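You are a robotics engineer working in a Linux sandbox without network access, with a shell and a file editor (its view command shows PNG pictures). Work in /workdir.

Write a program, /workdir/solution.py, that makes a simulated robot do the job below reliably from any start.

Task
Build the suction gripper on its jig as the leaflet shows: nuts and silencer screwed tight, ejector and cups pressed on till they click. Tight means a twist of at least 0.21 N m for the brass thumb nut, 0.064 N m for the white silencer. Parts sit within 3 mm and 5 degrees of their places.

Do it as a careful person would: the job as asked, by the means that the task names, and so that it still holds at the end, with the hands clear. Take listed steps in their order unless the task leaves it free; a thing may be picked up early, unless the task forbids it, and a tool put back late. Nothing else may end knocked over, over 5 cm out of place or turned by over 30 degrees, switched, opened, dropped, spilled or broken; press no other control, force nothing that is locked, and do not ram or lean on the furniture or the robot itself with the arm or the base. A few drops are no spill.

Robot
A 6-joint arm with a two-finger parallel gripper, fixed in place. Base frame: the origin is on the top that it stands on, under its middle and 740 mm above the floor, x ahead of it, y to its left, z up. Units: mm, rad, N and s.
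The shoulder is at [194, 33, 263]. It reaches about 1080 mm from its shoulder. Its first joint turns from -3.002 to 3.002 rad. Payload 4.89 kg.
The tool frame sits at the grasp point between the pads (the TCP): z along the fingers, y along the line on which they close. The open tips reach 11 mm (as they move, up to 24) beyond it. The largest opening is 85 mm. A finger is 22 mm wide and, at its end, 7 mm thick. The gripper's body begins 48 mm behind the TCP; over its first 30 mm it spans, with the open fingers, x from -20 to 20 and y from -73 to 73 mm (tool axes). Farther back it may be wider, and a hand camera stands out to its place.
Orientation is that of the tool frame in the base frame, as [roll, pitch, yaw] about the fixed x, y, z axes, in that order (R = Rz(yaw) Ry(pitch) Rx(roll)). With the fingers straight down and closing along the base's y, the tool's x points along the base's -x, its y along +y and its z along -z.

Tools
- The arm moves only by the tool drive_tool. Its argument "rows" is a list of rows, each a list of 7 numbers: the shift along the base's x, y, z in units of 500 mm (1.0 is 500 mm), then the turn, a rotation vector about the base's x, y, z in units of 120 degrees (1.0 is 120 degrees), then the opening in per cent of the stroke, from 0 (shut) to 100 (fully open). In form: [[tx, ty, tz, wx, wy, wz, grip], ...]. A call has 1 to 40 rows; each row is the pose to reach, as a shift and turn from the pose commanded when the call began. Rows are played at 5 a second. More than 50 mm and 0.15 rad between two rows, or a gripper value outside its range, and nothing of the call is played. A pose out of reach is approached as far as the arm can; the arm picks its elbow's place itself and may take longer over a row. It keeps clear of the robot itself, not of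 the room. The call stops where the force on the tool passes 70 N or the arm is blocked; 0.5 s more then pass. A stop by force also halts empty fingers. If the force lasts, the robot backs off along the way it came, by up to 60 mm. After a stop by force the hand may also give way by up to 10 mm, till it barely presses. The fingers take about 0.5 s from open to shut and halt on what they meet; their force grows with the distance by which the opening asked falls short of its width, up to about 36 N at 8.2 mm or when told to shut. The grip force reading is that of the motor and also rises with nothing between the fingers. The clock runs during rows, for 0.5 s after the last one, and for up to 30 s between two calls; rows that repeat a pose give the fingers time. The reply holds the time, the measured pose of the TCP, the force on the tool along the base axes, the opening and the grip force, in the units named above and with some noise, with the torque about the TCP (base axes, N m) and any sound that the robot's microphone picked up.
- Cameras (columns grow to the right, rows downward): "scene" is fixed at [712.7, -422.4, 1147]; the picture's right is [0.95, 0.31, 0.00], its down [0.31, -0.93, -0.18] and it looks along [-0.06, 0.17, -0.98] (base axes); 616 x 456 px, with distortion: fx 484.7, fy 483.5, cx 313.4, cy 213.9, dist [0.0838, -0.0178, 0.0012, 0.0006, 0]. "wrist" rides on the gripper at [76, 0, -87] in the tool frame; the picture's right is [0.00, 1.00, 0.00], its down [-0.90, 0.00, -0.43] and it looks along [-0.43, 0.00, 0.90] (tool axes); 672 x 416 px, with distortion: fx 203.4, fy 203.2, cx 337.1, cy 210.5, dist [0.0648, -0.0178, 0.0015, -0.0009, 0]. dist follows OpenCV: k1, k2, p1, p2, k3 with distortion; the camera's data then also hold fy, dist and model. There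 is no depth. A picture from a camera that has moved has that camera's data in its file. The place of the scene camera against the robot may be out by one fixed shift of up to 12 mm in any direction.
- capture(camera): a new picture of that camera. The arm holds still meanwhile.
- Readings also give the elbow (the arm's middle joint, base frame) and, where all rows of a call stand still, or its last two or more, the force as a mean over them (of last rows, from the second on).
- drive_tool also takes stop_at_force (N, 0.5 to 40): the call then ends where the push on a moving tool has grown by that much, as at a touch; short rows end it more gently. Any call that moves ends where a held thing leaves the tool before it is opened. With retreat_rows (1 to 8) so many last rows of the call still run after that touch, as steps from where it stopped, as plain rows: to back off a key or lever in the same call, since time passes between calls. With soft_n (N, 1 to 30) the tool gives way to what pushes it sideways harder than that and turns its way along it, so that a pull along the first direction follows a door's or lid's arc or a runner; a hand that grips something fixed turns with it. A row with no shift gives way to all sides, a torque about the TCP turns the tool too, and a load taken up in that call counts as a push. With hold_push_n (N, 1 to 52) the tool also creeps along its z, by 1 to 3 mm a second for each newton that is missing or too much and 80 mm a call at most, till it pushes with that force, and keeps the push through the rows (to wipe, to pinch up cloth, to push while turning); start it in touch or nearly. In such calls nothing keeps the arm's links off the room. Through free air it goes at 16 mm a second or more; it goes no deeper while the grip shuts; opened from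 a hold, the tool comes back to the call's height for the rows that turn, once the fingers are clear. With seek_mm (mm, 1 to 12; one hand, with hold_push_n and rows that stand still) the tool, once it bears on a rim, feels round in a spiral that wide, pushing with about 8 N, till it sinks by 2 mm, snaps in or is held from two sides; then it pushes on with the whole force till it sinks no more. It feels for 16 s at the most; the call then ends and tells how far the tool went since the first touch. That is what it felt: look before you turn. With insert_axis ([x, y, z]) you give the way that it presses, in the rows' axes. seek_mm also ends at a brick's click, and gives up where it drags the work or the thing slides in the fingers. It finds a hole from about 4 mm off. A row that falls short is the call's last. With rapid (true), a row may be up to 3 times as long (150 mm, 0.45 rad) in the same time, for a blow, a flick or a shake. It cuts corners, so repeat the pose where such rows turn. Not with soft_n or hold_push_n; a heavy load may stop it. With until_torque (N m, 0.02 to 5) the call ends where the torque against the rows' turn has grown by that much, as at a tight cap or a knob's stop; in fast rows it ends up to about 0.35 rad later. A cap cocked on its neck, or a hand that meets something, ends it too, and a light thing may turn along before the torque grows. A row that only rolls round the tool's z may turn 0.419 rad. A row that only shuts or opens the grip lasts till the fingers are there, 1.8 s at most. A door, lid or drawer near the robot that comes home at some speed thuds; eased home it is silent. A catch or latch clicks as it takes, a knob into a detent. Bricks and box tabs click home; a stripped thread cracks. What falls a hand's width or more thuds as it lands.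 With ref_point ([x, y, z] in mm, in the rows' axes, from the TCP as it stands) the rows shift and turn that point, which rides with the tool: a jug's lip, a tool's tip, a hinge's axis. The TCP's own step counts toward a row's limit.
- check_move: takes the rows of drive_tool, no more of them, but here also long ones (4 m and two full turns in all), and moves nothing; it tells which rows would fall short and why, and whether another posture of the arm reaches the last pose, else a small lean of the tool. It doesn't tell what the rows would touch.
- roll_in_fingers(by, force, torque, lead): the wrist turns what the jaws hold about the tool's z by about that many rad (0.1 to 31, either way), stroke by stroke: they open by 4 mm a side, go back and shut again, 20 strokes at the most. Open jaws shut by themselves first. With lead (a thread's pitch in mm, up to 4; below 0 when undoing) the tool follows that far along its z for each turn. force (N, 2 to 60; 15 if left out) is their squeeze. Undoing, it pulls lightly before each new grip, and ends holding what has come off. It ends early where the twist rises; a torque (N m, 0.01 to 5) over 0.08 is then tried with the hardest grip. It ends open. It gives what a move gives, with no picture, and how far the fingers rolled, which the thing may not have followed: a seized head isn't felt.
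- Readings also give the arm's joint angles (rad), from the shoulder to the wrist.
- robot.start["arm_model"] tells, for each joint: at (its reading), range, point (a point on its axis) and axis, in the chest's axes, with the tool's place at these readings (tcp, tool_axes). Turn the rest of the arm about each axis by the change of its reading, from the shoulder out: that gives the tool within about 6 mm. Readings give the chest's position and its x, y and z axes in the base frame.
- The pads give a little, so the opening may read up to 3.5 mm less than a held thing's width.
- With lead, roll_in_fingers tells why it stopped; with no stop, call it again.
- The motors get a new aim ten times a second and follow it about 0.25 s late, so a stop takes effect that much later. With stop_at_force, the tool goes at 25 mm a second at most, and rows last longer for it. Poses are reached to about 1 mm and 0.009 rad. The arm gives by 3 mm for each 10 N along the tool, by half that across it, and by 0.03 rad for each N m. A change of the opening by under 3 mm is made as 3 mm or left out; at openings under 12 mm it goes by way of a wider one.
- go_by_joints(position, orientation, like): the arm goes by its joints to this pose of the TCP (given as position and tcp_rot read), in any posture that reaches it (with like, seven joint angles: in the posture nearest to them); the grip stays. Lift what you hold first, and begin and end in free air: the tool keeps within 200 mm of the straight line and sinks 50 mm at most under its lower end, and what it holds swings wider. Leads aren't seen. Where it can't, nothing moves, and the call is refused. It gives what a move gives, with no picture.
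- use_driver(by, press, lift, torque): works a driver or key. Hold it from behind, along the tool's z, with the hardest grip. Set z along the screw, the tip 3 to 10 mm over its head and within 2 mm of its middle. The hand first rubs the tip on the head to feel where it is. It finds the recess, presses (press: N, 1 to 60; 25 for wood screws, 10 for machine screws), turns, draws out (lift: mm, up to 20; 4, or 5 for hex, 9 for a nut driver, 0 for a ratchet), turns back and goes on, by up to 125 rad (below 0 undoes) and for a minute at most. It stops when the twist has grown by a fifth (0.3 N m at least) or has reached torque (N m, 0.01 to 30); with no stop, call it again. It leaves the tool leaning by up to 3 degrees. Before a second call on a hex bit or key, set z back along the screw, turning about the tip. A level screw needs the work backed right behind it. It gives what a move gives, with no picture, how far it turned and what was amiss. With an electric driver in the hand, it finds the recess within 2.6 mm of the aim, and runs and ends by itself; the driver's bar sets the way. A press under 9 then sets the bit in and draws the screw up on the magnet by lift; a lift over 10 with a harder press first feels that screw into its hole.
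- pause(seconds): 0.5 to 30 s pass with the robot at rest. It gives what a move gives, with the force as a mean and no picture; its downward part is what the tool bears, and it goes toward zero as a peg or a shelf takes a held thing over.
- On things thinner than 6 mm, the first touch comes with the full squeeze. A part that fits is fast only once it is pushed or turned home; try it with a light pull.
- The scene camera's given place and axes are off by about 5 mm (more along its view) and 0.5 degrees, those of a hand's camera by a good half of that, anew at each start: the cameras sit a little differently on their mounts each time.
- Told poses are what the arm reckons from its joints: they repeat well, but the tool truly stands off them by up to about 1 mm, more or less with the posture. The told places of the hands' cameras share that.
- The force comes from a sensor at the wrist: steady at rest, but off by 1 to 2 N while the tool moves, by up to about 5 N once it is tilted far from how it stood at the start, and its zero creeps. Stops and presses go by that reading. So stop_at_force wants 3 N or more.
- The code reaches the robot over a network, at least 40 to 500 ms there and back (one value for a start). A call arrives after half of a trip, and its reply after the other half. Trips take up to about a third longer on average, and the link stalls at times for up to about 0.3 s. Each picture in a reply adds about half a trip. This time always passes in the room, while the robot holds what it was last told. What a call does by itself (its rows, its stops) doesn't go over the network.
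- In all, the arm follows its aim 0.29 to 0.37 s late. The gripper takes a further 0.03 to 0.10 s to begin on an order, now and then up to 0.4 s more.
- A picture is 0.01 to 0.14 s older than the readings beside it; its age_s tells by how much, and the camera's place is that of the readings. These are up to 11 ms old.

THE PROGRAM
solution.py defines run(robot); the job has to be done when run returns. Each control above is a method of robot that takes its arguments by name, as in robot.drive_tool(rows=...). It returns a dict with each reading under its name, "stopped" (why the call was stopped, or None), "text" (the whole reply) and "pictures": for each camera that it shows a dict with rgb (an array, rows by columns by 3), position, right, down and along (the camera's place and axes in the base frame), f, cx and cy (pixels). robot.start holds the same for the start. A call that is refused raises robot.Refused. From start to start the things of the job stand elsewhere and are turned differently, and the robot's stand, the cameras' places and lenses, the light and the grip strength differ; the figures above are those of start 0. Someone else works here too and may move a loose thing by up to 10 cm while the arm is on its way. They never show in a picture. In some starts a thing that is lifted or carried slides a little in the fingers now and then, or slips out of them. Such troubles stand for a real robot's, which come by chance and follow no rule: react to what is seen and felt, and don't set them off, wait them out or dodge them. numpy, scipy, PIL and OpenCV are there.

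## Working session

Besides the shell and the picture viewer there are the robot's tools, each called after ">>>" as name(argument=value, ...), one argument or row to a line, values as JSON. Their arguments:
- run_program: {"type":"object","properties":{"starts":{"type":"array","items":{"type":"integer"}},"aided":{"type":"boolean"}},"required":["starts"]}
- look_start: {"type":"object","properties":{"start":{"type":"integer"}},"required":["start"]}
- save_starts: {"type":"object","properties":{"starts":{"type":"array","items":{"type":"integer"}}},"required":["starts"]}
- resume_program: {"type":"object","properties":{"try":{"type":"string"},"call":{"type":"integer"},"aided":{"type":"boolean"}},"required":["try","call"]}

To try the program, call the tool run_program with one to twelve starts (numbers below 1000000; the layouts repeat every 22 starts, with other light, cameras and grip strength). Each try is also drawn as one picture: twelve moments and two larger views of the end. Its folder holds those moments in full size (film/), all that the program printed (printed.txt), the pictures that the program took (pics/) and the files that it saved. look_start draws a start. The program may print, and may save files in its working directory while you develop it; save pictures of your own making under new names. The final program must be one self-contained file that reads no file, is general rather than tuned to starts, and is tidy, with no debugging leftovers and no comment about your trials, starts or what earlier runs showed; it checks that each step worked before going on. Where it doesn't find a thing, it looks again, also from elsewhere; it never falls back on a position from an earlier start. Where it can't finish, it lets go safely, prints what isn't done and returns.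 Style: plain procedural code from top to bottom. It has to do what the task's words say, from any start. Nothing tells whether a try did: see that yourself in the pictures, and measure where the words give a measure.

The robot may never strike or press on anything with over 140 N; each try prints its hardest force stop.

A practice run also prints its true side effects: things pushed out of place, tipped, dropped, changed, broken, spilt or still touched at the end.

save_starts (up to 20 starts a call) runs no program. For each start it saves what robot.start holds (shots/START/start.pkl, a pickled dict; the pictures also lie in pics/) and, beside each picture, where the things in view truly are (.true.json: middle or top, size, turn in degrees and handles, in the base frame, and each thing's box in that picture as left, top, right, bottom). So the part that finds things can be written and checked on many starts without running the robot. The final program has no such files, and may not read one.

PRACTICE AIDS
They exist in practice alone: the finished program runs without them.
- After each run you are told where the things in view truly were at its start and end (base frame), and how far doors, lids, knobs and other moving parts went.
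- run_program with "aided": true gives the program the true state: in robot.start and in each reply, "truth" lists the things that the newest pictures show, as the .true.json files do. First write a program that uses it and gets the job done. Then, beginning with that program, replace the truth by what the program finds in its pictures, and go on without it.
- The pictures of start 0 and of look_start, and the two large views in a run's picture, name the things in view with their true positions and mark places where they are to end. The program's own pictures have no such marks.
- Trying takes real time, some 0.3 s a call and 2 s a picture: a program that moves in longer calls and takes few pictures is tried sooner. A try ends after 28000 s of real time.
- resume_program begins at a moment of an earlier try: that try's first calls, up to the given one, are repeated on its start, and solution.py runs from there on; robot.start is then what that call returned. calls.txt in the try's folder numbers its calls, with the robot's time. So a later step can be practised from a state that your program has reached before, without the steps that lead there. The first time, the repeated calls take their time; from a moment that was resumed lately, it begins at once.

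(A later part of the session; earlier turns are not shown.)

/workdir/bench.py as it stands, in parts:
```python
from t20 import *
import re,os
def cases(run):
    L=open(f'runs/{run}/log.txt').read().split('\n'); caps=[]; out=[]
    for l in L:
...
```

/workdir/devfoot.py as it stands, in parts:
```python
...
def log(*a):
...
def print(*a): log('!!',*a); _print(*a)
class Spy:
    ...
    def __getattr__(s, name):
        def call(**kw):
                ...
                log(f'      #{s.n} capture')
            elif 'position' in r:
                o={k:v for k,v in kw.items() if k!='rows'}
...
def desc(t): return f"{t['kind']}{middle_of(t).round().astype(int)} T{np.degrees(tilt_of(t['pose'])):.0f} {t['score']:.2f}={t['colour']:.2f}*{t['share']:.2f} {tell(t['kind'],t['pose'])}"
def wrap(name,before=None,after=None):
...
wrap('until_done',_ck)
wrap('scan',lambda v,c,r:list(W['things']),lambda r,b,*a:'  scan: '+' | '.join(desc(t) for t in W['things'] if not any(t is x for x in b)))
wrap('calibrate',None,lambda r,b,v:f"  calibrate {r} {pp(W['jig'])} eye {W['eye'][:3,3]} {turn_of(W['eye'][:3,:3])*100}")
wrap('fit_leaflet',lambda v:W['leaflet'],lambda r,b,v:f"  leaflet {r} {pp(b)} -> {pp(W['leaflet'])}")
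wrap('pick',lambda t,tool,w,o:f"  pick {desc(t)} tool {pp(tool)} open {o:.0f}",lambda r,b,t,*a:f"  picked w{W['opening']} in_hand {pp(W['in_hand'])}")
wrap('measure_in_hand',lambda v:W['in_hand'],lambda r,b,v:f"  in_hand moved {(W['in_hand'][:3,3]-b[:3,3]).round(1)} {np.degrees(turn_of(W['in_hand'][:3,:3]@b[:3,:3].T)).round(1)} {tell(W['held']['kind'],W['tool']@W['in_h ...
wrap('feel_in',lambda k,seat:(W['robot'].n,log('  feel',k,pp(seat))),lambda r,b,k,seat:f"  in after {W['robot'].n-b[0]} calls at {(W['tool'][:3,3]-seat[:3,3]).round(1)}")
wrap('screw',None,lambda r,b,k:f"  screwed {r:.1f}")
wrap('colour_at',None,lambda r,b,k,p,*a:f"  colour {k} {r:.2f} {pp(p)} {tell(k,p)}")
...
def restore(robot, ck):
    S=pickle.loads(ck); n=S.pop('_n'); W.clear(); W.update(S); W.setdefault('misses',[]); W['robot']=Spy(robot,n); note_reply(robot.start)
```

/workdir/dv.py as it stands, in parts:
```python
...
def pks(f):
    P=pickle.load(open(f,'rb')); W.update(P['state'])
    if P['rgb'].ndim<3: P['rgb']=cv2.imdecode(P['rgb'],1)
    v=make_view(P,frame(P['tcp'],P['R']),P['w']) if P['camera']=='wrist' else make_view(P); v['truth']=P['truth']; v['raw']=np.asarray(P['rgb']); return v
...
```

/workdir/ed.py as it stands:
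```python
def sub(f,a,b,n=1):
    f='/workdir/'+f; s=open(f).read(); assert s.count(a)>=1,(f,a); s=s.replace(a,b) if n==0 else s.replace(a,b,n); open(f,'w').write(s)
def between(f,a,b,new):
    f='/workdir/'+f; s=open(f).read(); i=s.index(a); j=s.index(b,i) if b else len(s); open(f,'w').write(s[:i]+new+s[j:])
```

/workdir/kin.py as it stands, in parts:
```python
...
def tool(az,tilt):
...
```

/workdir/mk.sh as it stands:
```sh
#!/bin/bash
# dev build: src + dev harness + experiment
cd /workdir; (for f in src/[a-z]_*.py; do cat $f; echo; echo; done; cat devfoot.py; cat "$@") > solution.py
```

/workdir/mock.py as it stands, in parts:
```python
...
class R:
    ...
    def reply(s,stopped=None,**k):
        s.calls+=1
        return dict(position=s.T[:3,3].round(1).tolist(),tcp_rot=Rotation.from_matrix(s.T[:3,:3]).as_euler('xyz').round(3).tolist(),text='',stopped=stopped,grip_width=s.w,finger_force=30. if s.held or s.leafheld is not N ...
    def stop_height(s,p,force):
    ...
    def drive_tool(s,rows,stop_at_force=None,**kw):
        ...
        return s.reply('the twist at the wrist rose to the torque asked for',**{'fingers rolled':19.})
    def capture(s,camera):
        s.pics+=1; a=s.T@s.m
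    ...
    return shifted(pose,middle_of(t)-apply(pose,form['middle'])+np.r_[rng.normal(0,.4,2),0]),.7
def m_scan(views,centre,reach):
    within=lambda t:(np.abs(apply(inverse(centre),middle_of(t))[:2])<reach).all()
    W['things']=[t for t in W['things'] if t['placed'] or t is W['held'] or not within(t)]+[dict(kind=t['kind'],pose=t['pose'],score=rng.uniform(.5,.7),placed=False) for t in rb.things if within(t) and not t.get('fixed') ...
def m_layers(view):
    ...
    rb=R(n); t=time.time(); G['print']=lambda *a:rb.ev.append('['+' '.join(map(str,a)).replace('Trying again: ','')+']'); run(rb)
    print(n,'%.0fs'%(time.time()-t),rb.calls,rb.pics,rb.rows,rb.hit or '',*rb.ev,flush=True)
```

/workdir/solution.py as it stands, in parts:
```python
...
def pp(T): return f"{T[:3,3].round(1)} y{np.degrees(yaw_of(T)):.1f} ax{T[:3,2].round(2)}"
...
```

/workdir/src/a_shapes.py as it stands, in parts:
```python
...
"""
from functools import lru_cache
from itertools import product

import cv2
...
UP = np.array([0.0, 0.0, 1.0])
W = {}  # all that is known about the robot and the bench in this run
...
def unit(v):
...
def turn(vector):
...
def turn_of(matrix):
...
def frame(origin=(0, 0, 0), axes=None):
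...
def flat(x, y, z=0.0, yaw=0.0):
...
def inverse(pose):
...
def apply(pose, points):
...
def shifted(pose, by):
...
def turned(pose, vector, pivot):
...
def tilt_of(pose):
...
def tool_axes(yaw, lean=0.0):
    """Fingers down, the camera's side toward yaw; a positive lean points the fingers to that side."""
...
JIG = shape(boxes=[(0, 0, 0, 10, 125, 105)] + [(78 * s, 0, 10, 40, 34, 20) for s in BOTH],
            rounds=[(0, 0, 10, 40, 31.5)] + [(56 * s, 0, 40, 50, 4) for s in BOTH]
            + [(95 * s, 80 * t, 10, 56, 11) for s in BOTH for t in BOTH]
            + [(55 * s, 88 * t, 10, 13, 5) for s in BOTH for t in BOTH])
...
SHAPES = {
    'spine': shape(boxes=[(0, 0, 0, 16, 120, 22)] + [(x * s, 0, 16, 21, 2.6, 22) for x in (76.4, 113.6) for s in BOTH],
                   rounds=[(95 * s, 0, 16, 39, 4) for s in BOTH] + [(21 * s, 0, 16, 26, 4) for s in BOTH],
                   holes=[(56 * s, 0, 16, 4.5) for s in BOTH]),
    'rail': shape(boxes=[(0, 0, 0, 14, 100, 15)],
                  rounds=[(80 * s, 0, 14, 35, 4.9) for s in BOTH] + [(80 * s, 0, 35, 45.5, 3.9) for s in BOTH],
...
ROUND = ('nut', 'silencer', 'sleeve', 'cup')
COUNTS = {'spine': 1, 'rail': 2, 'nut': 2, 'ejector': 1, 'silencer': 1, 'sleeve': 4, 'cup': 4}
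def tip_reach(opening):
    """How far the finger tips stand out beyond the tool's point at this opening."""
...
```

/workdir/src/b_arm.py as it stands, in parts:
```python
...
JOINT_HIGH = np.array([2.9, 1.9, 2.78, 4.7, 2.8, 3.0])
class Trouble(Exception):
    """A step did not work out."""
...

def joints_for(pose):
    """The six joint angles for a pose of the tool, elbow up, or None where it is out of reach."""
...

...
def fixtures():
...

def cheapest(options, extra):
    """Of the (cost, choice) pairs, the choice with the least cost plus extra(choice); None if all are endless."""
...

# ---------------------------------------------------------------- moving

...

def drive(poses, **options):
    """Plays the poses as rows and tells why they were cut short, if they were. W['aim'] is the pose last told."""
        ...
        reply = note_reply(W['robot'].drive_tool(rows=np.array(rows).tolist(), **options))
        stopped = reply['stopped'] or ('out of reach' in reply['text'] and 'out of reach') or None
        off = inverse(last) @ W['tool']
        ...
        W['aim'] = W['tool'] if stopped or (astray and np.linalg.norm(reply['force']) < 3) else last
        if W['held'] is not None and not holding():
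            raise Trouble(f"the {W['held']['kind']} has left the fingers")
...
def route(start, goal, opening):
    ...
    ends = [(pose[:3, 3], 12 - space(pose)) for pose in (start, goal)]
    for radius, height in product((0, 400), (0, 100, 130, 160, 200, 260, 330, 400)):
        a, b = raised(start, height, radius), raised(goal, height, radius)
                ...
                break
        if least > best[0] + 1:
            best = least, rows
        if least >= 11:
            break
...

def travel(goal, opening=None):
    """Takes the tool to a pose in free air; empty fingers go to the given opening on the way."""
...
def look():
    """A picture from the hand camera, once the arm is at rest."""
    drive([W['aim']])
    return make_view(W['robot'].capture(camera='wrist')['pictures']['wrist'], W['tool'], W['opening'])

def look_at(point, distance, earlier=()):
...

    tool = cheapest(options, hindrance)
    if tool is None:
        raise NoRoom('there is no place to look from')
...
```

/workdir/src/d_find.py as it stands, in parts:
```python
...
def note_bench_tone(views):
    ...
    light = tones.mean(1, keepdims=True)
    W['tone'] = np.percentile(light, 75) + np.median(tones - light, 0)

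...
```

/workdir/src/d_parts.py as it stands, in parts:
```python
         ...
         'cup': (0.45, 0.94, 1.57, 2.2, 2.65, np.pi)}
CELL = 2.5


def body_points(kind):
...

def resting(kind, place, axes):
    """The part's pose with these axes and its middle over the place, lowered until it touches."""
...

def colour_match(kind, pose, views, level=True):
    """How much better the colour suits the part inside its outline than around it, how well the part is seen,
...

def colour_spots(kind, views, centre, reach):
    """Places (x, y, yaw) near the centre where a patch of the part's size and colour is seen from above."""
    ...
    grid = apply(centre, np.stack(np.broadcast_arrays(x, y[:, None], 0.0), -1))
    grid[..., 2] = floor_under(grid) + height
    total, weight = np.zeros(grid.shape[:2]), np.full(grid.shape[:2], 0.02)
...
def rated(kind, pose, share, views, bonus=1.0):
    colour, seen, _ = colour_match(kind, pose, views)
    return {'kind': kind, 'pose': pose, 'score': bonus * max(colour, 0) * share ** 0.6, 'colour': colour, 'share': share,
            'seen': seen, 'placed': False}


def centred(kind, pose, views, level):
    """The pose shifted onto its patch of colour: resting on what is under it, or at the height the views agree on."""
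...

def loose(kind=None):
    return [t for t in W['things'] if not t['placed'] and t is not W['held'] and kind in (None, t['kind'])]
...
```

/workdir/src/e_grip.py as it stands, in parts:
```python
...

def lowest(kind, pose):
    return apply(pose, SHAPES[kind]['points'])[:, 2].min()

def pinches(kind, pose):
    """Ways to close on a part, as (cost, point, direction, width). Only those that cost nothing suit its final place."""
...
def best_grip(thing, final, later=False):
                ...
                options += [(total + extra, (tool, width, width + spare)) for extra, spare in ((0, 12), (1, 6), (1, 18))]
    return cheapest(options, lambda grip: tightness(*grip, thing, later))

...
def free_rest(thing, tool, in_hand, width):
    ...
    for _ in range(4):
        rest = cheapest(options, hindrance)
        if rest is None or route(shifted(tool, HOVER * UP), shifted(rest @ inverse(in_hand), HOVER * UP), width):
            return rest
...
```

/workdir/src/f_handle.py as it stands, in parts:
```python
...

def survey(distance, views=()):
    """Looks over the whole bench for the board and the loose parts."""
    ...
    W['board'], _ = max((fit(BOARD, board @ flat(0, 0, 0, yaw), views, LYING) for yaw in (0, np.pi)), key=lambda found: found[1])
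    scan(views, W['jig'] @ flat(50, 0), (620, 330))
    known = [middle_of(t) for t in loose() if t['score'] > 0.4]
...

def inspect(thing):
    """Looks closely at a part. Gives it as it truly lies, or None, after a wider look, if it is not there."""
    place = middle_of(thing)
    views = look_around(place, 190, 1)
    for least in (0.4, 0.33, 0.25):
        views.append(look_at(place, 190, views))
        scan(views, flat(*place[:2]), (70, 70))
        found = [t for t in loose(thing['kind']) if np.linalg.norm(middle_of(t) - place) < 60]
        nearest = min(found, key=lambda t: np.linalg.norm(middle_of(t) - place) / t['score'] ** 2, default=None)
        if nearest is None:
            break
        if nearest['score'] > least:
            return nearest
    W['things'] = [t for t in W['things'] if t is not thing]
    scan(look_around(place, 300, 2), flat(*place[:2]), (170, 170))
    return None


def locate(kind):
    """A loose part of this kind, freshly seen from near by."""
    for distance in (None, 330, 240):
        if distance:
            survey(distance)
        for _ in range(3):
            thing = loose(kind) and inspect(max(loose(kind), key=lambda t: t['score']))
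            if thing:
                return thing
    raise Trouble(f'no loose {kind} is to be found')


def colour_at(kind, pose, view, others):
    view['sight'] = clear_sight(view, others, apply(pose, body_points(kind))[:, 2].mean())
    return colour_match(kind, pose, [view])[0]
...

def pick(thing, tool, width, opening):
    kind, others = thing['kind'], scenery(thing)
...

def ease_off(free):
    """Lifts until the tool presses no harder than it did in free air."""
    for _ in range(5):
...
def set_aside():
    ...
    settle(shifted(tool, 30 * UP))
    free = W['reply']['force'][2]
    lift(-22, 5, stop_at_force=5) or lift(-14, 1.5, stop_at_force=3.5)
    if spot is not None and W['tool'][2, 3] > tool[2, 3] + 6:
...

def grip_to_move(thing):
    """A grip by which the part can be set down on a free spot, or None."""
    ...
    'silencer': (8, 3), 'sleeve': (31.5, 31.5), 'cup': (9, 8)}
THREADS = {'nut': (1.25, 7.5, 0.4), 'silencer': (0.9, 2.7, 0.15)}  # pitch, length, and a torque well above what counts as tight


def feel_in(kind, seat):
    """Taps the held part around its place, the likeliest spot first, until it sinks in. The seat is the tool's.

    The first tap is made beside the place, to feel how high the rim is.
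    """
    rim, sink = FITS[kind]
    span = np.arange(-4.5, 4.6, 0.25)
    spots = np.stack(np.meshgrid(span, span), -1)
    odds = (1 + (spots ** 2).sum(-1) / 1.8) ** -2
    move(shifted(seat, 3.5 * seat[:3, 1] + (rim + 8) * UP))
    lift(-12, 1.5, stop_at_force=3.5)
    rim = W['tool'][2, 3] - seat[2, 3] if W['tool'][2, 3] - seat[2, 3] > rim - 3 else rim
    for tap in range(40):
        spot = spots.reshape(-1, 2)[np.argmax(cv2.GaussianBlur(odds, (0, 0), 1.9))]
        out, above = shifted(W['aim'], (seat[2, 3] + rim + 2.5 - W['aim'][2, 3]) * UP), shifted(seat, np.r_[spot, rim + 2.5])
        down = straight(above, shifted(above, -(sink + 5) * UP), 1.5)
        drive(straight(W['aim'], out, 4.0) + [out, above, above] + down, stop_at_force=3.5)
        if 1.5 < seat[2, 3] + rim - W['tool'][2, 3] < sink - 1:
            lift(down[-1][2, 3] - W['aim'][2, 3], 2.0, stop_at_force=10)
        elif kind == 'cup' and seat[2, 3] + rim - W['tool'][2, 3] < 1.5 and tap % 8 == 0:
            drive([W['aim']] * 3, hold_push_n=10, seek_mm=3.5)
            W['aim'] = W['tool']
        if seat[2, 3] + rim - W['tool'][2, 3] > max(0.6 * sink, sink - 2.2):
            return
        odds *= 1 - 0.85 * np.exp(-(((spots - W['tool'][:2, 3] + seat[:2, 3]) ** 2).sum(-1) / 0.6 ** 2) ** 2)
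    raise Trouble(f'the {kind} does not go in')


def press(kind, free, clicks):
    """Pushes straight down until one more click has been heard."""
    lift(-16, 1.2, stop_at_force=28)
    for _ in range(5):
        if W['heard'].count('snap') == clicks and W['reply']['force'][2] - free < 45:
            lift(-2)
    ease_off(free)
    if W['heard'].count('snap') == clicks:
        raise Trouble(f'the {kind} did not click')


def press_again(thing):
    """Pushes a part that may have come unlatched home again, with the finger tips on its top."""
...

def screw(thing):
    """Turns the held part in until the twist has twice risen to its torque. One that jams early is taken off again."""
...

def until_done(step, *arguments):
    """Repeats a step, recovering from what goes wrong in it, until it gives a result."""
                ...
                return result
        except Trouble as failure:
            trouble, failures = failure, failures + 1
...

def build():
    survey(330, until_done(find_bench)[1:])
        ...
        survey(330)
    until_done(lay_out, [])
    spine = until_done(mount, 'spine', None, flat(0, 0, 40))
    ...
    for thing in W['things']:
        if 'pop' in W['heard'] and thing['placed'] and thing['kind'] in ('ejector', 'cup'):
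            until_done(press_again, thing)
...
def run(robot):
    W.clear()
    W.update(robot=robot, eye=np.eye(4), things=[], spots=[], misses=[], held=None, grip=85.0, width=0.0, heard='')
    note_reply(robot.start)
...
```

```bash
cd /workdir && python3 - <<'EOF'
from ed import *
sub('src/d_find.py',"np.percentile(light, 75)","np.percentile(light, 65)")
sub('src/a_shapes.py',"from functools import lru_cache\n","from functools import lru_cache\nfrom heapq import heapify, heappop, heappush\n")
# ---- arm
between('src/b_arm.py','def cheapest','# ---------------------------------------------------------------- moving','''def cheapest(options, extra, check=None):
    """Of the (cost, choice) pairs, the choice with the least cost plus extra(choice) that passes the check, or None."""
    queue, refusals = [(cost, True, number) for number, (cost, _) in enumerate(options)], 0
    heapify(queue)
    while queue and queue[0][0] < np.inf and refusals < 30:
        cost, partial, number = heappop(queue)
        choice = options[number][1]
        if partial:
            heappush(queue, (cost + extra(choice), False, number))
        elif check is None or check(choice):
            return choice
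        else:
            refusals += 1
    return None


''')
between('src/b_arm.py','def drive(','        stopped = reply','''def rows_for(poses, opening):
    """The poses as shifts and turns from the pose last told. The turns grow on beyond half a turn."""
    rows, last = [], np.zeros(3)
    for pose in poses:
        spin = turn_of(pose[:3, :3] @ W['aim'][:3, :3].T)
        last = min((spin, spin - 2 * np.pi * unit(spin)), key=lambda other: np.linalg.norm(other - last))
        rows.append([*(pose[:3, 3] - W['aim'][:3, 3]) / 500, *last / np.radians(120), np.clip(opening / 0.85, 0, 100)])
    return np.array(rows).tolist()


def allowed(poses, opening):
    """Whether the robot says that it can go through these poses without meeting itself."""
    rows = rows_for(poses, opening)[::-1 - len(poses) // 41][::-1]
    try:
        return 'fall short' not in W['robot'].check_move(rows=rows)['text']
    except W['robot'].Refused:
        return True


def drive(poses, **options):
    """Plays the poses as rows and tells why they were cut short, if they were. W['aim'] is the pose last told."""
    while poses:
        rows = list(takewhile(lambda row: np.linalg.norm(row[3:6]) < 1.24, rows_for(poses[:40], W['grip'])))
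        last, poses = poses[len(rows) - 1], poses[len(rows):]
        reply = note_reply(W['robot'].drive_tool(rows=rows, **options))
''')
sub('src/a_shapes.py',"from itertools import product","from itertools import product, takewhile")
sub('src/b_arm.py',"product((0, 400), (0, 100,","product((0, 400, 500), (0, 100,")
sub('src/b_arm.py','''        if least > best[0] + 1:
            best = least, rows
''','''        if least > max(best[0] + 1, 2) and start is W['aim'] and not allowed(rows, opening):
            least = 2.1
        if least > best[0] + 1 or best[0] <= 2 < least:
            best = least, rows
''')
sub('src/b_arm.py','''def travel(''','''def within_reach(tool, opening):
    """Whether the robot is ready to come down to this pose from above."""
    above = raised(tool, tool[2, 3] + 100)
    return joints_for(W['aim']) is None or allowed(swept(W['aim'], above)[::-2][::-1] + straight(above, tool), opening)


def travel(''')
sub('src/b_arm.py',"tool = cheapest(options, hindrance)\n","tool = cheapest(options, hindrance, lambda tool: within_reach(tool, 85))\n")
# ---- grips
sub('src/e_grip.py',"    return cheapest(options, lambda grip: tightness(*grip, thing, later))",
 "    return cheapest(options, lambda grip: tightness(*grip, thing, later), lambda grip: later or within_reach(grip[0], grip[2]))")
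sub('src/e_grip.py',"rest = cheapest(options, hindrance)\n","rest = cheapest(options, hindrance, lambda rest: within_reach(rest @ inverse(in_hand), width + 10))\n")
EOF
sed -n 185,240p src/b_arm.py
```

```text
        drive([W['aim']] * 4)


def settle(goal):
    """Goes to a pose nearby and trims off what the motors' coarse steps leave."""
    move(goal)
    for _ in range(3):
        off, spin = goal[:3, 3] - W['tool'][:3, 3], turn_of(goal[:3, :3] @ W['tool'][:3, :3].T)
        if np.linalg.norm(off[:2]) < 0.55 and abs(off[2]) < 1 and np.abs(spin).max() < 0.0065:
            break
        move(shifted(turned(W['aim'], 0.7 * spin, W['aim'][:3, 3]), 0.7 * off))


def swept(start, end):
    """Rows from one pose to another with all joints turning evenly."""
    a, b = joints_for(start), joints_for(end)
    fine = [arm_at(q)[0] for q in np.linspace(a, b, 3 + int(np.abs(b - a).max() / 0.015))]
    rows = [start]
    for last, pose in zip(fine, fine[1:]):
        step = inverse(rows[-1]) @ pose
        if np.linalg.norm(step[:3, 3]) > 47 or np.trace(step[:3, :3]) < 1 + 2 * np.cos(0.14):
            rows.append(last)
    return rows[1:] + [end]


def raised(pose, height, radius=0):
    """The pose lifted to that height and pushed out to that radius at least, or as near to this as the arm gets."""
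    outward = (pose[:3, 3] - SHOULDER) * (1, 1, 0)
    high = shifted(pose, max(0, height - pose[2, 3]) * UP + max(0, radius - np.linalg.norm(outward)) * unit(outward))
    for by in (0, -15, 15, -30, 30, -60, 60, -100, 100, -150):
        if in_range(joints_for(shifted(high, by * unit(outward)))):
            return shifted(high, by * unit(outward))
    return pose


def route(start, goal, opening):
    """Rows that lead clear of everything known: up, across and down, as low as that can be done."""
    points, others, best = hand_points(opening), room(), (-np.inf, None)
    if joints_for(start) is None or joints_for(goal) is None:
        return straight(start, goal) if np.linalg.norm(start[:3, 3] - goal[:3, 3]) < 30 else None

    def space(pose):
        hand, reach = apply(pose, points), arm_gap(pose, others)
        return min(gap(hand, others, enough=12.0), hand[:, 2].min() - 38, 12.0 if reach == -1000 else reach + 4)

    ends = [(pose[:3, 3], 12 - space(pose)) for pose in (start, goal)]
    for radius, height in product((0, 400, 500), (0, 100, 130, 160, 200, 260, 330, 400)):
        a, b = raised(start, height, radius), raised(goal, height, radius)
        rows, least = straight(start, a) + swept(a, b) + straight(b, goal), 12.0
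        for pose in (p for one, two in zip([start] + rows, rows) for p in straight(one, two, 25.0)):
            excused = max(0, *(lack - 0.15 * np.linalg.norm(pose[:3, 3] - end) for end, lack in ends))
            least = min(least, space(pose) + excused)
            if least < best[0]:
                break
        if least > max(best[0] + 1, 2) and start is W['aim'] and not allowed(rows, opening):
            least = 2.1
```

```bash
cd /workdir && python3 - <<'EOF'
from ed import *
sub('src/a_shapes.py',"from functools import lru_cache\n","import re\nfrom functools import lru_cache\n")
between('src/b_arm.py','def allowed(','def drive(','''def falls_short(poses, opening):
    """Asks the robot which of these poses it would not get to, and gives how far each is from the end of the list."""
    rows = rows_for(poses, opening)[::-1 - len(poses) // 41][::-1]
    try:
        short = re.search(r'fall short: row ([\\d, ]+)', W['robot'].check_move(rows=rows)['text'])
    except W['robot'].Refused:
        return []
    return [len(rows) - int(number) for number in re.findall(r'\\d+', short[1])] if short else []


''')
sub('src/b_arm.py',"points, others, best = hand_points(opening), room(), (-np.inf, None)","points, others, best, chosen = hand_points(opening), room(), 1.0, None")
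between('src/b_arm.py','            if least < best[0]:','def travel(','''            if least <= best + 1:
                break
        else:
            if start is W['aim'] and falls_short(rows, opening):
                chosen = chosen or rows
            else:
                best, chosen = least, rows
        if best >= 11:
            break
    return chosen


def within_reach(tool, opening):
    """Whether the robot is ready to come down to this pose from above."""
    if joints_for(W['aim']) is None:
        return True
    above = raised(tool, tool[2, 3] + 100)
    return min(falls_short(swept(W['aim'], above)[::-2][::-1] + straight(above, tool, 50.0), opening), default=9) > 1


''')
# ---- parts
sub('src/d_parts.py',"CELL = 2.5\n","CELL = 2.5\nLEDGES = (40, 56, 70)  # the tops of the jig's blocks, the spine and the rails\n")
between('src/d_parts.py','def resting(','def colour_match','''def on_jig(place, margin):
    return (np.abs(apply(inverse(W['jig']), np.r_[place[:2], 0])[:2]) < JIG['half'][:2] + margin).all()


def lowest(kind, pose):
    return apply(pose, SHAPES[kind]['points'])[:, 2].min()


def resting(kind, place, axes, ledge=0):
    """The part's pose with these axes and its middle over the place, lowered until it touches or is down to the ledge."""
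    pose = frame(np.r_[place[:2], 0], axes) @ frame(-SHAPES[kind]['middle'])
    points = apply(pose, SHAPES[kind]['points'][::3])
    return shifted(pose, (np.maximum(floor_under(points), ledge) - points[:, 2]).max() * UP)


''')
between('src/e_grip.py','def lowest(','def pinches','')
sub('src/d_parts.py',"def colour_spots(kind, views, centre, reach):","def colour_spots(kind, views, centre, reach, ledge):")
sub('src/d_parts.py',"grid[..., 2] = floor_under(grid) + height","grid[..., 2] = np.maximum(floor_under(grid), ledge) + height")
between('src/d_parts.py','def centred(','def loose(','''def centred(kind, pose, views, ledge):
    """The pose shifted onto its patch of colour: resting on what is under it or, with no ledge, as high as the views say."""
    for _ in range(2 * (SHAPES[kind]['half'].max() < 50)):
        pose = shifted(pose, colour_match(kind, pose, views, ledge is not None)[2])
        pose = pose if ledge is None else resting(kind, apply(pose, SHAPES[kind]['middle']), pose[:3, :3], ledge)
    return pose


def by_colour(kind, poses, views):
    return sorted(poses, key=lambda pose: -colour_match(kind, pose, views)[0])


def guesses(kind, spot, views, ledge, level):
    """Poses at the spot that suit the colours: the upright one first, then the best of the other ways to lie."""
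    middle, tried, bound = SHAPES[kind]['middle'], [], ledge if level else None
    for group in ways_to_lie(kind, spot[2]):
        place = apply(centred(kind, resting(kind, spot, group[0], ledge), views, bound), middle)
        poses = [resting(kind, place, axes, ledge) if level else frame(place, axes) @ frame(-middle) for axes in group]
        poses = by_colour(kind, poses, views)[:4] if level else poses
        tried += by_colour(kind, [centred(kind, pose, views, bound) for pose in poses], views)[:2]
        if colour_match(kind, tried[0], views)[0] < 0.1:
            break
    return tried[:1] + by_colour(kind, tried[1:], views)[:5]


def slopes(thing, views):
    """The poses that suit the colours best where a long part leans on something with one end."""
    pose, middle = thing['pose'], middle_of(thing)
    across = unit(np.cross(pose[:3, 0], UP))
    poses = [shifted(turned(pose, pitch * across, middle), rise * UP) for pitch, rise in product(np.arange(-7, 8) * 0.07, range(-21, 22, 7))]
    return by_colour(thing['kind'], poses, views)[:8]


def identify(kind, spot, views, others, ledge):
    """The likeliest pose of a part of this kind at the spot, as a thing with a score."""
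    form, upright, things = SHAPES[kind], resting(kind, spot, turn(spot[2] * UP), ledge), []
    views = sorted(views, key=lambda view: -colour_match(kind, upright, [view])[1])[:3]
    for pose in guesses(kind, spot, views, ledge, level=True):
        pose, _ = fit(form, pose, views, LYING, others, (3, 2, 2, 1.3))
        pose, share = fit(form, resting(kind, apply(pose, form['middle']), pose[:3, :3], ledge), views, LYING, others, (1, 0.8))
        things.append(rated(kind, pose, share, views, 1.0 if things else 1.06 if kind in ROUND else 1.15))
    best = max(things, key=lambda t: t['score'])
    if form['half'][0] > 50 and best['score'] > 0.15:
        slid = [fit(form, best['pose'] @ frame((x, 0, 0)), views, LYING, others, FINE) for x in range(-18, 19, 4)]
        best = max(best, rated(kind, *max(slid, key=lambda found: found[1]), views, 1.15), key=lambda t: t['score'])
    second_sight = sorted([0] + [colour_match(kind, best['pose'], [view])[1] for view in views])[-2]
    if second_sight < 0.3 or best['score'] < 0.1:
        return best
    starts, dice = [best['pose']], np.random.default_rng(0)
    if second_sight > 0.45 and best['share'] < 0.6:
        starts += slopes(best, views) if form['half'][0] > 50 else guesses(kind, (*middle_of(best)[:2], spot[2]), views, ledge, level=False)
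    for attempt in range(30):
        if attempt == len(starts):
            if best['share'] > 0.6:
                break
            spin = np.pi * UP if attempt % 6 == 1 else dice.normal(0, 0.3, 3) * (1 if second_sight > 0.45 else UP)
            starts.append(shifted(turned(best['pose'], spin, middle_of(best)), dice.normal(0, 3.5, 3) * (1, 1, 0)))
        pose, share = fit(form, starts[attempt], views, LOOSE if second_sight > 0.45 else LYING, others, (3, 2, 2) + FINE)
        if (borne(kind, pose, others) if ledge else (kind not in ROUND or tilt_of(pose) > 0.12) and abs(lowest(kind, pose) - 5) < 8):
            best = max(best, rated(kind, pose, share, views, 0.92), key=lambda t: t['score'])
    return best


def borne(kind, pose, others):
    """Whether the part would touch one of the others at this pose, and not be sunk in any."""
    sunk = min(gap(apply(pose, SHAPES[kind]['points']), others),
               *(gap(apply(place, form['points']), [(SHAPES[kind], pose)]) for form, place in others))
    return -4.5 < sunk < 3


def scan(views, centre, reach, astray=None):
    """Finds the loose parts within reach (x, y) of a pose anew. What the views do not show is kept as it was.

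    The kind that has gone astray is also looked for on top of the jig and of what is built.
    """
    fixed = [(form, pose) for form, pose in room() if not any(pose is t['pose'] for t in loose())]
    held = [] if W['held'] is None else [W['held']['kind']]
    placed, found, new = [t for t in W['things'] if t['placed']], [], []

    def within(place):
        return (np.abs(apply(inverse(centre), np.r_[place[:2], 0])[:2]) < reach).all()

    for ledge in LEDGES * bool(astray and on_jig(centre[:3, 3], max(reach))) + (0,):
        for view in views:
            view['sight'] = clear_sight(view, fixed + [(SHAPES[kind], view['tool'] @ W['in_hand']) for kind in held], max(ledge + 1, 11))
        for kind in [astray] if ledge else [kind for kind in COUNTS if sum(t['kind'] == kind for t in placed) < COUNTS[kind]]:
            for spot in colour_spots(kind, views, centre, reach, ledge):
                taken = [(SHAPES[t['kind']], t['pose']) for t in found if t['score'] > 0.3 and t['kind'] not in ROUND]
                if within(spot) and (on_jig(spot, 20) if ledge else gap(np.array([[*spot[:2], 8]]), taken) > 3):
                    thing = dict(identify(kind, spot, views, fixed, ledge), high=ledge > 0)
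                    if not ledge or thing['score'] > 0.25 and borne(kind, thing['pose'], fixed):
                        found.append(thing)
    kept = [t for t in W['things'] if t['placed'] or t is W['held'] or not within(middle_of(t))
            or (t['kind'] != astray if t['high'] else colour_match(t['kind'], t['pose'], views)[1] < 0.3)]
    for thing in sorted(found, key=lambda t: -t['score']):
        if thing['score'] > 0.15 and not any(overlap(thing, other) for other in new + placed):
            new.append(thing)
    W['things'] = [t for t in kept if t['placed'] or t is W['held'] or not any(overlap(t, other) for other in new)] + new


''')
sub('src/d_parts.py',"'seen': seen, 'placed': False}","'placed': False, 'high': False}")
sub('src/d_parts.py',"    colour, seen, _ = colour_match(kind, pose, views)\n","    colour = colour_match(kind, pose, views)[0]\n")
EOF
grep -n "'seen'" src/*.py t2*.py bench.py | head
```

```text
(no output)
```

```bash
cd /workdir && grep -h -A8 "feel silencer" runs/030*/log.txt runs/026*/log.txt | grep "in after"; python3 - <<'EOF'
from ed import *
F='src/f_handle.py'
sub('src/b_arm.py','''        if W['held'] is not None and not holding():''','''        if W['held'] is not None and (not holding() or 'left the tool' in str(stopped)):''')
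sub('src/b_arm.py','''    """A picture from the hand camera, once the arm is at rest."""
    drive([W['aim']])
''','''    """A picture from the hand camera, once the arm is at rest. The force that it then reads counts as none."""
    drive([W['aim']])
    W['free'] = np.array(W['reply']['force'])
''')
sub(F,'def survey(distance, views=()):','def survey(distance, views=(), astray=None):')
sub(F,"scan(views, W['jig'] @ flat(50, 0), (620, 330))","scan(views, W['jig'] @ flat(50, 0), (620, 330), astray)")
between(F,'def inspect(','def colour_at','''def inspect(thing):
    """Looks closely at a part. Gives it as it truly lies, or None, after a wider look, if it is not there."""
    place, astray = middle_of(thing), thing['kind'] if thing['high'] else None
    doubt = min(0.15, 0.08 * sum(np.linalg.norm(miss[:3, 3] - place) < 45 for miss in W['misses']))
    views = look_around(place, 190, 1)
    for least in (0.4, 0.3, 0.18 + doubt):
        views.append(look_at(place, 190, views))
        scan(views, flat(*place[:2]), (70, 70), astray)
        found = [t for t in loose(thing['kind']) if np.linalg.norm(middle_of(t) - place) < 60]
        nearest = min(found, key=lambda t: np.linalg.norm(middle_of(t) - place) / t['score'] ** 2, default=None)
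        if nearest is None:
            break
        if nearest['score'] > least:
            return nearest
    W['things'] = [t for t in W['things'] if t is not thing]
    scan(look_around(place, 300, 2), flat(*place[:2]), (170, 170), astray)
    return None


def locate(kind):
    """A loose part of this kind, freshly seen from near by."""
    for distance in (None, 330, 240):
        if distance:
            survey(distance, astray=kind)
        for _ in range(3):
            thing = loose(kind) and inspect(max(loose(kind), key=lambda t: t['score']))
            if thing:
                return thing
    raise Missing(f'no loose {kind} is to be found')


''')
sub('src/b_arm.py','''def joints_for(''','''class Missing(Trouble):
    """A thorough search has found nothing."""


def joints_for(''')
between(F,'def pick(','def grip_to_move','''def grasp(thing, tool, width, opening):
    kind, others = thing['kind'], scenery(thing)
    W['misses'].append(tool)
    travel(shifted(tool, HOVER * UP), opening)
    view = look()
    freedom = STANDING if kind in ROUND and abs(thing['pose'][2, 2]) > 0.93 else LYING
    pose, share = fit(SHAPES[kind], thing['pose'], [view], freedom, others)
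    if share < 0.25 or colour_at(kind, pose, view, others) < 0.1 or np.linalg.norm(pose[:3, 3] - thing['pose'][:3, 3]) > 6:
        raise Trouble(f'the {kind} is not where it was')
    tool, thing['pose'] = pose @ inverse(thing['pose']) @ tool, pose
    settle(shifted(tool, 20 * UP))
    lift(-20, 5, stop_at_force=6)
    if W['tool'][2, 3] > tool[2, 3] + 3:
        raise Trouble(f'the fingers met something above the {kind}')
    set_grip(0)
    if not holding() or not (0.45 * width if kind == 'cup' else width - 7) < W['opening'] < width + 3:
        raise Trouble(f'the fingers did not close on the {kind}')
    W.update(held=thing, handled=thing, in_hand=squared(kind, inverse(W['tool']) @ pose), width=width, pinched=W['opening'])


def pick(thing, tool, width, opening):
    grasp(thing, tool, width, opening)
    lift(HOVER)
    W['misses'].pop()


def measure_in_hand(view):
    """Sees how the part sits in the fingers: much as it was gripped, slid along them, or slid and swivelled a long way."""
    form, tool = SHAPES[W['held']['kind']], W['tool']
    fits = []
    for doubt, (x, z, swivel), spreads in ((0, (1, 0.05, 0.002), FINE), (0.06, (0.05, 8, 0.002), COARSE), (0.13, (8, 8, 0.3), (6, 5) + COARSE)):
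        pose, share = fit(form, tool @ W['in_hand'], [view], (x, 0.1, z, 0.002, swivel, 0.002), spreads=spreads, axes=tool[:3, :3])
        change = inverse(tool @ W['in_hand']) @ pose
        slight = swivel > 0.1 and np.linalg.norm(change[:3, 3]) < 5 and tilt_of(change) < 0.1
        fits.append((share - doubt - 0.12 * slight, pose))
    W['in_hand'] = inverse(tool) @ max(fits, key=lambda found: found[0])[1]


def ease_off():
    """Lifts until the tool presses no harder than it did in free air."""
    for _ in range(5):
        push = W['reply']['force'][2] - W['free'][2]
        if push < 2.5:
            break
        lift(0.28 * push)


def let_go():
    thing, W['held'] = W['held'], None
    thing['pose'] = W['tool'] @ W['in_hand']
    set_grip(W['width'] + 10)


def set_aside():
    """Sets the held part down on a free spot of the bench or, for want of one, back where it was."""
    thing, kind = W['held'], W['held']['kind']
    spot = free_rest(thing, shifted(W['aim'], -HOVER * UP), W['in_hand'], W['width'])
    rest = thing['pose'] if spot is None else spot
    travel(shifted(rest @ inverse(W['in_hand']), HOVER * UP))
    measure_in_hand(look())
    tool = rest @ inverse(W['in_hand'])
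    settle(shifted(tool, 30 * UP))
    lift(-22, 5, stop_at_force=5) or lift(-14, 1.5, stop_at_force=3.5)
    if spot is not None and W['tool'][2, 3] > tool[2, 3] + 6 and 'baulked' not in thing:
        W['spots'], thing['baulked'] = [place for place in W['spots'] if np.linalg.norm(place[:2] - rest[:2, 3]) > 70], True
        raise Trouble(f'something lies where the {kind} was to go')
    ease_off()
    let_go()
    W['handled'], thing['high'] = None, thing['high'] and spot is None
    lift(HOVER)


''')
sub(F,"        free = W['reply']['force'][2]\n        set_grip(0)","        W['free'] = np.array(W['reply']['force'])\n        set_grip(0)")
sub(F,"            ease_off(free)\n        W['leaflet']","            ease_off()\n        W['leaflet']")
sub(F,"THREADS = {","PRESSED = ('ejector', 'cup')\nTHREADS = {")
between(F,'def feel_in(','def press_again','''def feel_in(kind, seat):
    """Taps the held part around its place, the likeliest spot first, until it sinks in. The seat is the tool's.

    The first tap is made beside the place, to feel how high the rim is.
    """
    rim, sink = FITS[kind]
    span = np.arange(-4.5, 4.6, 0.25)
    spots = np.stack(np.meshgrid(span, span), -1)
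    odds = (1 + (spots ** 2).sum(-1) / 1.8) ** -2
    move(shifted(seat, 6 * seat[:3, 1] + (rim + 8) * UP), stop_at_force=6) or lift(-12, 1.5, stop_at_force=3.5)
    if W['tool'][2, 3] - seat[2, 3] > rim + 6:
        raise Trouble(f'the {kind} meets something above its place')
    level = W['tool'][2, 3] if W['tool'][2, 3] - seat[2, 3] > rim - 3 else seat[2, 3] + rim
    for tap in range(26):
        spot = spots.reshape(-1, 2)[np.argmax(cv2.GaussianBlur(odds, (0, 0), 1.9))]
        out, above = shifted(W['aim'], (level + 2.5 - W['aim'][2, 3]) * UP), shifted(seat, np.r_[spot, level + 2.5 - seat[2, 3]])
        down = straight(above, shifted(above, -(sink + 5) * UP), 1.5)
        drive(straight(W['aim'], out, 4.0) + [out, above, above] + down, stop_at_force=3.5)
        if 1.5 < level - W['tool'][2, 3] < sink - 1:
            lift(down[-1][2, 3] - W['aim'][2, 3], 2.0, stop_at_force=10)
        elif kind == 'cup' and level - W['tool'][2, 3] < 1.5 and tap % 8 == 0:
            drive([W['aim']] * 3, hold_push_n=10, seek_mm=3.5)
            W['aim'] = W['tool']
        sunk, off = level - W['tool'][2, 3], np.linalg.norm(spots - W['tool'][:2, 3] + seat[:2, 3], axis=-1)
        if sunk > max(0.6 * sink, sink - 2.2):
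            return
        odds *= (1 - 0.85 * np.exp(-(off / 0.6) ** 4)) * np.where((sunk > 3) & (off > 2.2), 0.1, 1)
    raise Trouble(f'the {kind} does not go in')


def press(kind, clicks):
    """Pushes down, giving way to the sides, until one more click has been heard."""
    lift(-16, 1.2, stop_at_force=28)
    for _ in range(9):
        force = W['reply']['force'] - W['free']
        if W['heard'].count('snap') == clicks and force[2] < 40:
            move(shifted(W['aim'], 0.2 * force * (1, 1, 0) - 2 * UP))
    ease_off()
    if W['heard'].count('snap') == clicks:
        raise Trouble(f'the {kind} did not click')


''')
between(F,'def screw(','def until_done','''def screw(thing, pose):
    """Turns the held part in until the twist has twice risen to its torque. One that jams early is taken off again.

    The first turn is made without letting go, so that the thread has caught before the fingers open.
    """
    (pitch, length, torque), stops = THREADS[thing['kind']], 0
    depth = max(0.0, length + pose[2, 3] - (W['tool'] @ W['in_hand'])[2, 3] - 1)
    steps = int(np.clip((JOINT_HIGH[5] - W['reply']['joint angles'][-1]) / 0.14, 1, 9))
    drive([W['aim'] @ flat(0, 0, 0, 0.14 * (k + 1)) for k in range(steps)], hold_push_n=4, until_torque=torque)
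    thing['pose'], W['held'] = W['tool'] @ W['in_hand'], None
    for _ in range(7):
        rolled, tight = roll(25, lead=pitch, torque=torque)
        depth, stops = depth + rolled * pitch / (2 * np.pi), stops + tight
        if stops == 2 or depth > length + 6:
            break
    if stops == 2 and depth > 0.6 * length:
        return depth
    for _ in range(3 * (stops == 2)):
        roll(-20, lead=-pitch, torque=2 * torque)
        if holding():
            W.update(held=thing, grip=0)
            break
    raise Trouble(f"the {thing['kind']} does not screw in")


def bring_in(base, goal):
    """Brings the held part to its goal on the base, or on the jig, and sinks it in. Gives the pose that it is to have."""
    thing, kind = W['held'], W['held']['kind']
    pose = best_seat(kind, goal, thing, W['in_hand'], W['width'])
    travel(shifted(pose @ inverse(W['in_hand']), (FITS[kind][0] + 30) * UP))
    view = look()
    measure_in_hand(view)
    if abs(W['opening'] - W['pinched']) > 4 or tilt_of(W['tool'] @ W['in_hand']) > 0.3:
        raise Trouble(f'the {kind} has slid in the fingers')
    if base:
        others = scenery(base) + [(SHAPES[kind], W['tool'] @ W['in_hand'])]
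        seen, share = fit(SHAPES[base['kind']], base['pose'], [view], (2, 2, 0.02, 0.0005, 0.0005, 0.02), others, (3,) + FINE)
        if share > 0.3:
            pose, base['pose'] = seen @ inverse(base['pose']) @ pose, seen
    feel_in(kind, pose @ inverse(W['in_hand']))
    return pose


def make_fast(pose, clicks):
    """Presses, screws or just leaves the held part where it has sunk in, and sees that it stays there."""
    thing, kind = W['held'], W['held']['kind']
    if kind in PRESSED:
        press(kind, clicks)
    ease_off()
    if kind in THREADS:
        screw(thing, pose)
    else:
        let_go()
    lift(HOVER)
    view, others = look(), scenery(thing)
    seen, _ = fit(SHAPES[kind], pose, [view], (2, 2, 0.02, 0.0005, 0.0005, 0.02), others, FINE)
    if colour_at(kind, seen, view, others) < 0.08 and colour_at(kind, pose, look_at(pose[:3, 3], 190, [view]), others) < 0.08:
        raise Trouble(f'the {kind} is not in its place')
    W['handled'] = None
    thing.update(pose=seen, placed=True)
    return thing


def left_at(kind, goal):
    """A part that the hand has lost right over its goal, sunk in or still on the rim, or None."""
    form, views = SHAPES[kind], look_around(apply(goal, SHAPES[kind]['middle']), 190, 2)
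    others = fixtures() + [(SHAPES[t['kind']], t['pose']) for t in W['things'] if t['placed']]
    for view in views:
        view['sight'] = clear_sight(view, others, goal[2, 3] + form['half'][2])
    fits = [fit(form, shifted(goal, rise * UP), views, (1, 1, 2, 0.002, 0.002, 0.01), others, FINE) for rise in np.arange(0, FITS[kind][0] + 2, 3)]
    thing = dict(max((rated(kind, *found, views) for found in fits), key=lambda t: t['score']), high=True)
    if thing['score'] < 0.2 or thing['share'] < 0.4:
        return None
    W['things'] = [t for t in W['things'] if t['placed'] or not overlap(t, thing)] + [thing]
    return thing


# ---------------------------------------------------------------- the job

def recover(trouble):
    """Gets the hand free and empty after a step that failed, looks for a part that was lost, and makes room if that was lacking."""
    if not holding():
        W['held'] = None
    if W['held'] is None:
        W['things'] = [t for t in W['things'] if t is not W['handled']]
        set_grip(max(W['grip'], W['opening'], W['width'] + 6))
    place = W['tool'][:3, 3] * (1, 1, 0)
    if gap(apply(W['tool'], hand_points(W['opening'])), room(), enough=20.0) < 20 or W['tool'][2, 3] < 70 or on_jig(place, 0):
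        lift(HOVER, 10)
    if W['held'] is not None:
        set_aside()
    elif W['handled'] is not None:
        scan(look_around(place, 280, 3), flat(*place[:2]), (220, 220), W['handled']['kind'])
        W['handled'] = None
    if isinstance(trouble, NoRoom) and 'leaflet' in W and 'leaflet_home' not in W and W['spots']:
        make_room()


''')
between(F,'        except Trouble as failure','def build','''        except (Trouble, W['robot'].Refused) as failure:
            trouble, failures = failure, failures + (4 if isinstance(failure, Missing) else 1)
            print(f'Trying again: {trouble}.')
            if failures > 11:
                break
    raise Trouble(str(trouble or 'a step makes no headway'))


def in_the_way(thing):
    return thing['score'] > 0.25 and on_jig(middle_of(thing), 5)


def awkward(thing):
    """Whether the part lies on the jig, or can be moved now from where the growing gripper might bar the hand or the arm."""
    return in_the_way(thing) or best_grip(thing, final=thing['kind'] in ROUND, later=True) is None and grip_to_move(thing) is not None


def lay_out(badly_placed):
    """Stands one badly placed part in the open. True once there is none left that is worth another try."""
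    for thing in sorted(loose(), key=lambda t: -t['score']):
        if thing['score'] > 0.2 and sum(np.linalg.norm(middle_of(thing) - place) < 20 for place in W['cleared']) < 3 and badly_placed(thing):
            W['cleared'].append(middle_of(thing))
            thing = inspect(thing)
            if thing and badly_placed(thing):
                move_aside(thing)
            return False
    return True


def mount(kind, base, offset):
    """Fits a part of this kind and gives it back. Gives nothing where a part first had to be set elsewhere."""
    goal, (rim, sink) = (base['pose'] if base else W['jig']) @ offset, FITS[kind]
    thing = left_at(kind, goal) if W['begun'] is offset else None
    sunk = thing is not None and thing['pose'][2, 3] < goal[2, 3] + rim - sink + 3
    if sunk and kind not in PRESSED and kind not in THREADS:
        thing.update(pose=shifted(thing['pose'], (goal[2, 3] - thing['pose'][2, 3]) * UP), placed=True)
        return thing
    if thing is None:
        if not lay_out(in_the_way):
            return None
        width, height, depth = GRIPS[kind]
        best_seat(kind, goal, None, inverse(frame((height + tip_reach(width) - depth) * UP, tool_axes(0))), width)
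        thing = locate(kind)
    grip, clicks = best_grip(thing, final=True), W['heard'].count('snap')
    if grip is None:
        return move_aside(thing)
    if sunk:
        grasp(thing, *grip)
        return make_fast(shifted(thing['pose'], (goal[2, 3] - thing['pose'][2, 3]) * UP), clicks)
    pick(thing, *grip)
    W['begun'] = offset
    return make_fast(bring_in(base, goal), clicks)


''')
sub(F,"until_done(lay_out, [])","until_done(lay_out, awkward)")
sub(F,"thing['kind'] in ('ejector', 'cup')","thing['kind'] in PRESSED")
sub(F,"misses=[], held=None,","misses=[], cleared=[], held=None, handled=None, begun=None,\n            ")
sub('devfoot.py',"wrap('pick',","wrap('grasp',")
sub('devfoot.py',"wrap('scan',lambda v,c,r:","wrap('scan',lambda *a:")
sub('devfoot.py',"lambda r,b,k:f\"  screwed {r:.1f}\")","lambda r,b,*a:f\"  screwed {r:.1f}\")\nwrap('left_at',None,lambda r,b,k,g:f\"  left_at {k} {r and desc(r)} {r and (inverse(g)@r['pose'])[:3,3]}\")")
sub('devfoot.py',"W.setdefault('misses',[]);","[W.setdefault(k,v) for k,v in dict(misses=[],cleared=[],handled=None,begun=None).items()]; [t.setdefault('high',False) for t in W['things']];")
sub('devfoot.py',"            elif 'position' in r:","            elif name=='check_move':\n                if 'every row' not in r['text']: log(f\"      #{s.n} check {len(kw['rows'])}\",r['text'][:150])\n            elif 'position' in r:")
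sub('mock.py',"    def capture(s,camera):","    def check_move(s,rows):\n        assert 1<=len(rows)<=40; s.checks=getattr(s,'checks',0)+1; return {'text':'every row is in reach'}\n    def capture(s,camera):")
sub('mock.py',"force=[0,0,0],**k)","force=[0,0,0],**{'joint angles':[0]*7},**k)")
sub('mock.py',"def m_scan(views,centre,reach):","def m_scan(views,centre,reach,astray=None):")
sub('mock.py',"placed=False) for t in rb","placed=False,high=False) for t in rb")
sub('mock.py',"rb.calls,rb.pics,","rb.calls,rb.checks,rb.pics,")
sub('dv.py',"W.update(P['state'])\n","W.update(P['state']); [t.setdefault('high',False) for t in W.get('things',[])]\n")
EOF
grep -n "W.update(robot" -A2 src/f_handle.py; time OMP_NUM_THREADS=1 python3 mock.py 0 11
```

```text
  in after 3 calls at [-0.1 -0.1  3.1]
  in after 3 calls at [0.4 0.4 4.2]
  in after 5 calls at [-0.1 -0.5  2. ]
  in after 5 calls at [-0.3  0.6  3.4]
  in after 3 calls at [ 0.1 -0.1  2.9]
  in after 3 calls at [0.1 0.8 1. ]
  in after 4 calls at [0.3 1.  1.5]
522:    W.update(robot=robot, eye=np.eye(4), things=[], spots=[], misses=[], cleared=[], held=None, handled=None, begun=None,
523-             grip=85.0, width=0.0, heard='')
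524-    note_reply(robot.start)
0 61s 445 250 108 2305  silencer(797 T90 L34->T0 L56) nut(646 T16 L20->T0 L13) sleeve(1005 T0 L23->T0 L23) rail(267 T0 L11->T0 L11) ejector(180 T0 L34->T0 L34) [The gripper is built.]
11 98s 422 272 112 2073  silencer(667 T90 L0->T90 L0) silencer(479 T90 L46->T0 L44) sleeve(949 T0 L11->T0 L11) nut(555 T0 L0->T0 L0) nut(479 T0 L0->T0 L0) ejector(355 T0 L11->T0 L11) [The gripper is built.]
real	2m40.061s
user	2m39.656s
sys	0m0.284s
```

```bash
cd /workdir && cat > xs.py <<'EOF'
# dev only: lets go of parts on purpose to try the recovery
_S={}
def _slip(tag):
    log('  SABOTAGE',tag,W['held']['kind'],pp(W['tool']@W['in_hand'])); h=W['held']; W['held']=None
    set_grip(W['width']+8); lift(28); W['held']=h; W['grip']=0; drive([W['aim']]*3)
_feel=feel_in
def feel_in(kind,seat):
    if not _S:
        r=np.random.default_rng(int(np.asarray(W['robot'].start['pictures']['scene']['rgb'],int).sum()))
        _S.update({k:r.choice(list('ABCDDE--')) for k in COUNTS}); _S['r']=r; log('  plan',{k:str(v) for k,v in _S.items() if k!='r'})
    m=_S.get(kind,'-'); _S[kind]='-'; r=_S['r']; rim=FITS[kind][0]
    if m=='A': move(shifted(seat,(rim+15)*UP)); _slip(m)
    if m=='B': move(shifted(seat,np.r_[r.normal(0,3,2),rim+3])); _slip(m)
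    if m=='D': move(shifted(seat,np.r_[r.normal(0,.7,2),rim+2.5])); _slip(m)
    if m=='E': lift(15); move(shifted(W['aim'],np.r_[(W['jig'][:2,3]-W['aim'][:2,3])*r.uniform(0,.5)+r.normal(0,20,2),0])); _slip(m)
    _feel(kind,seat)
    if m=='C': _slip(m)
EOF
./mk.sh xs.py; python3 -m py_compile solution.py; (OMP_NUM_THREADS=1 python3 bench.py 030_start73 030_start79 030_start81 030_start86 026_start45 > a.txt 2>&1 &)
```

```text
(no output)
```

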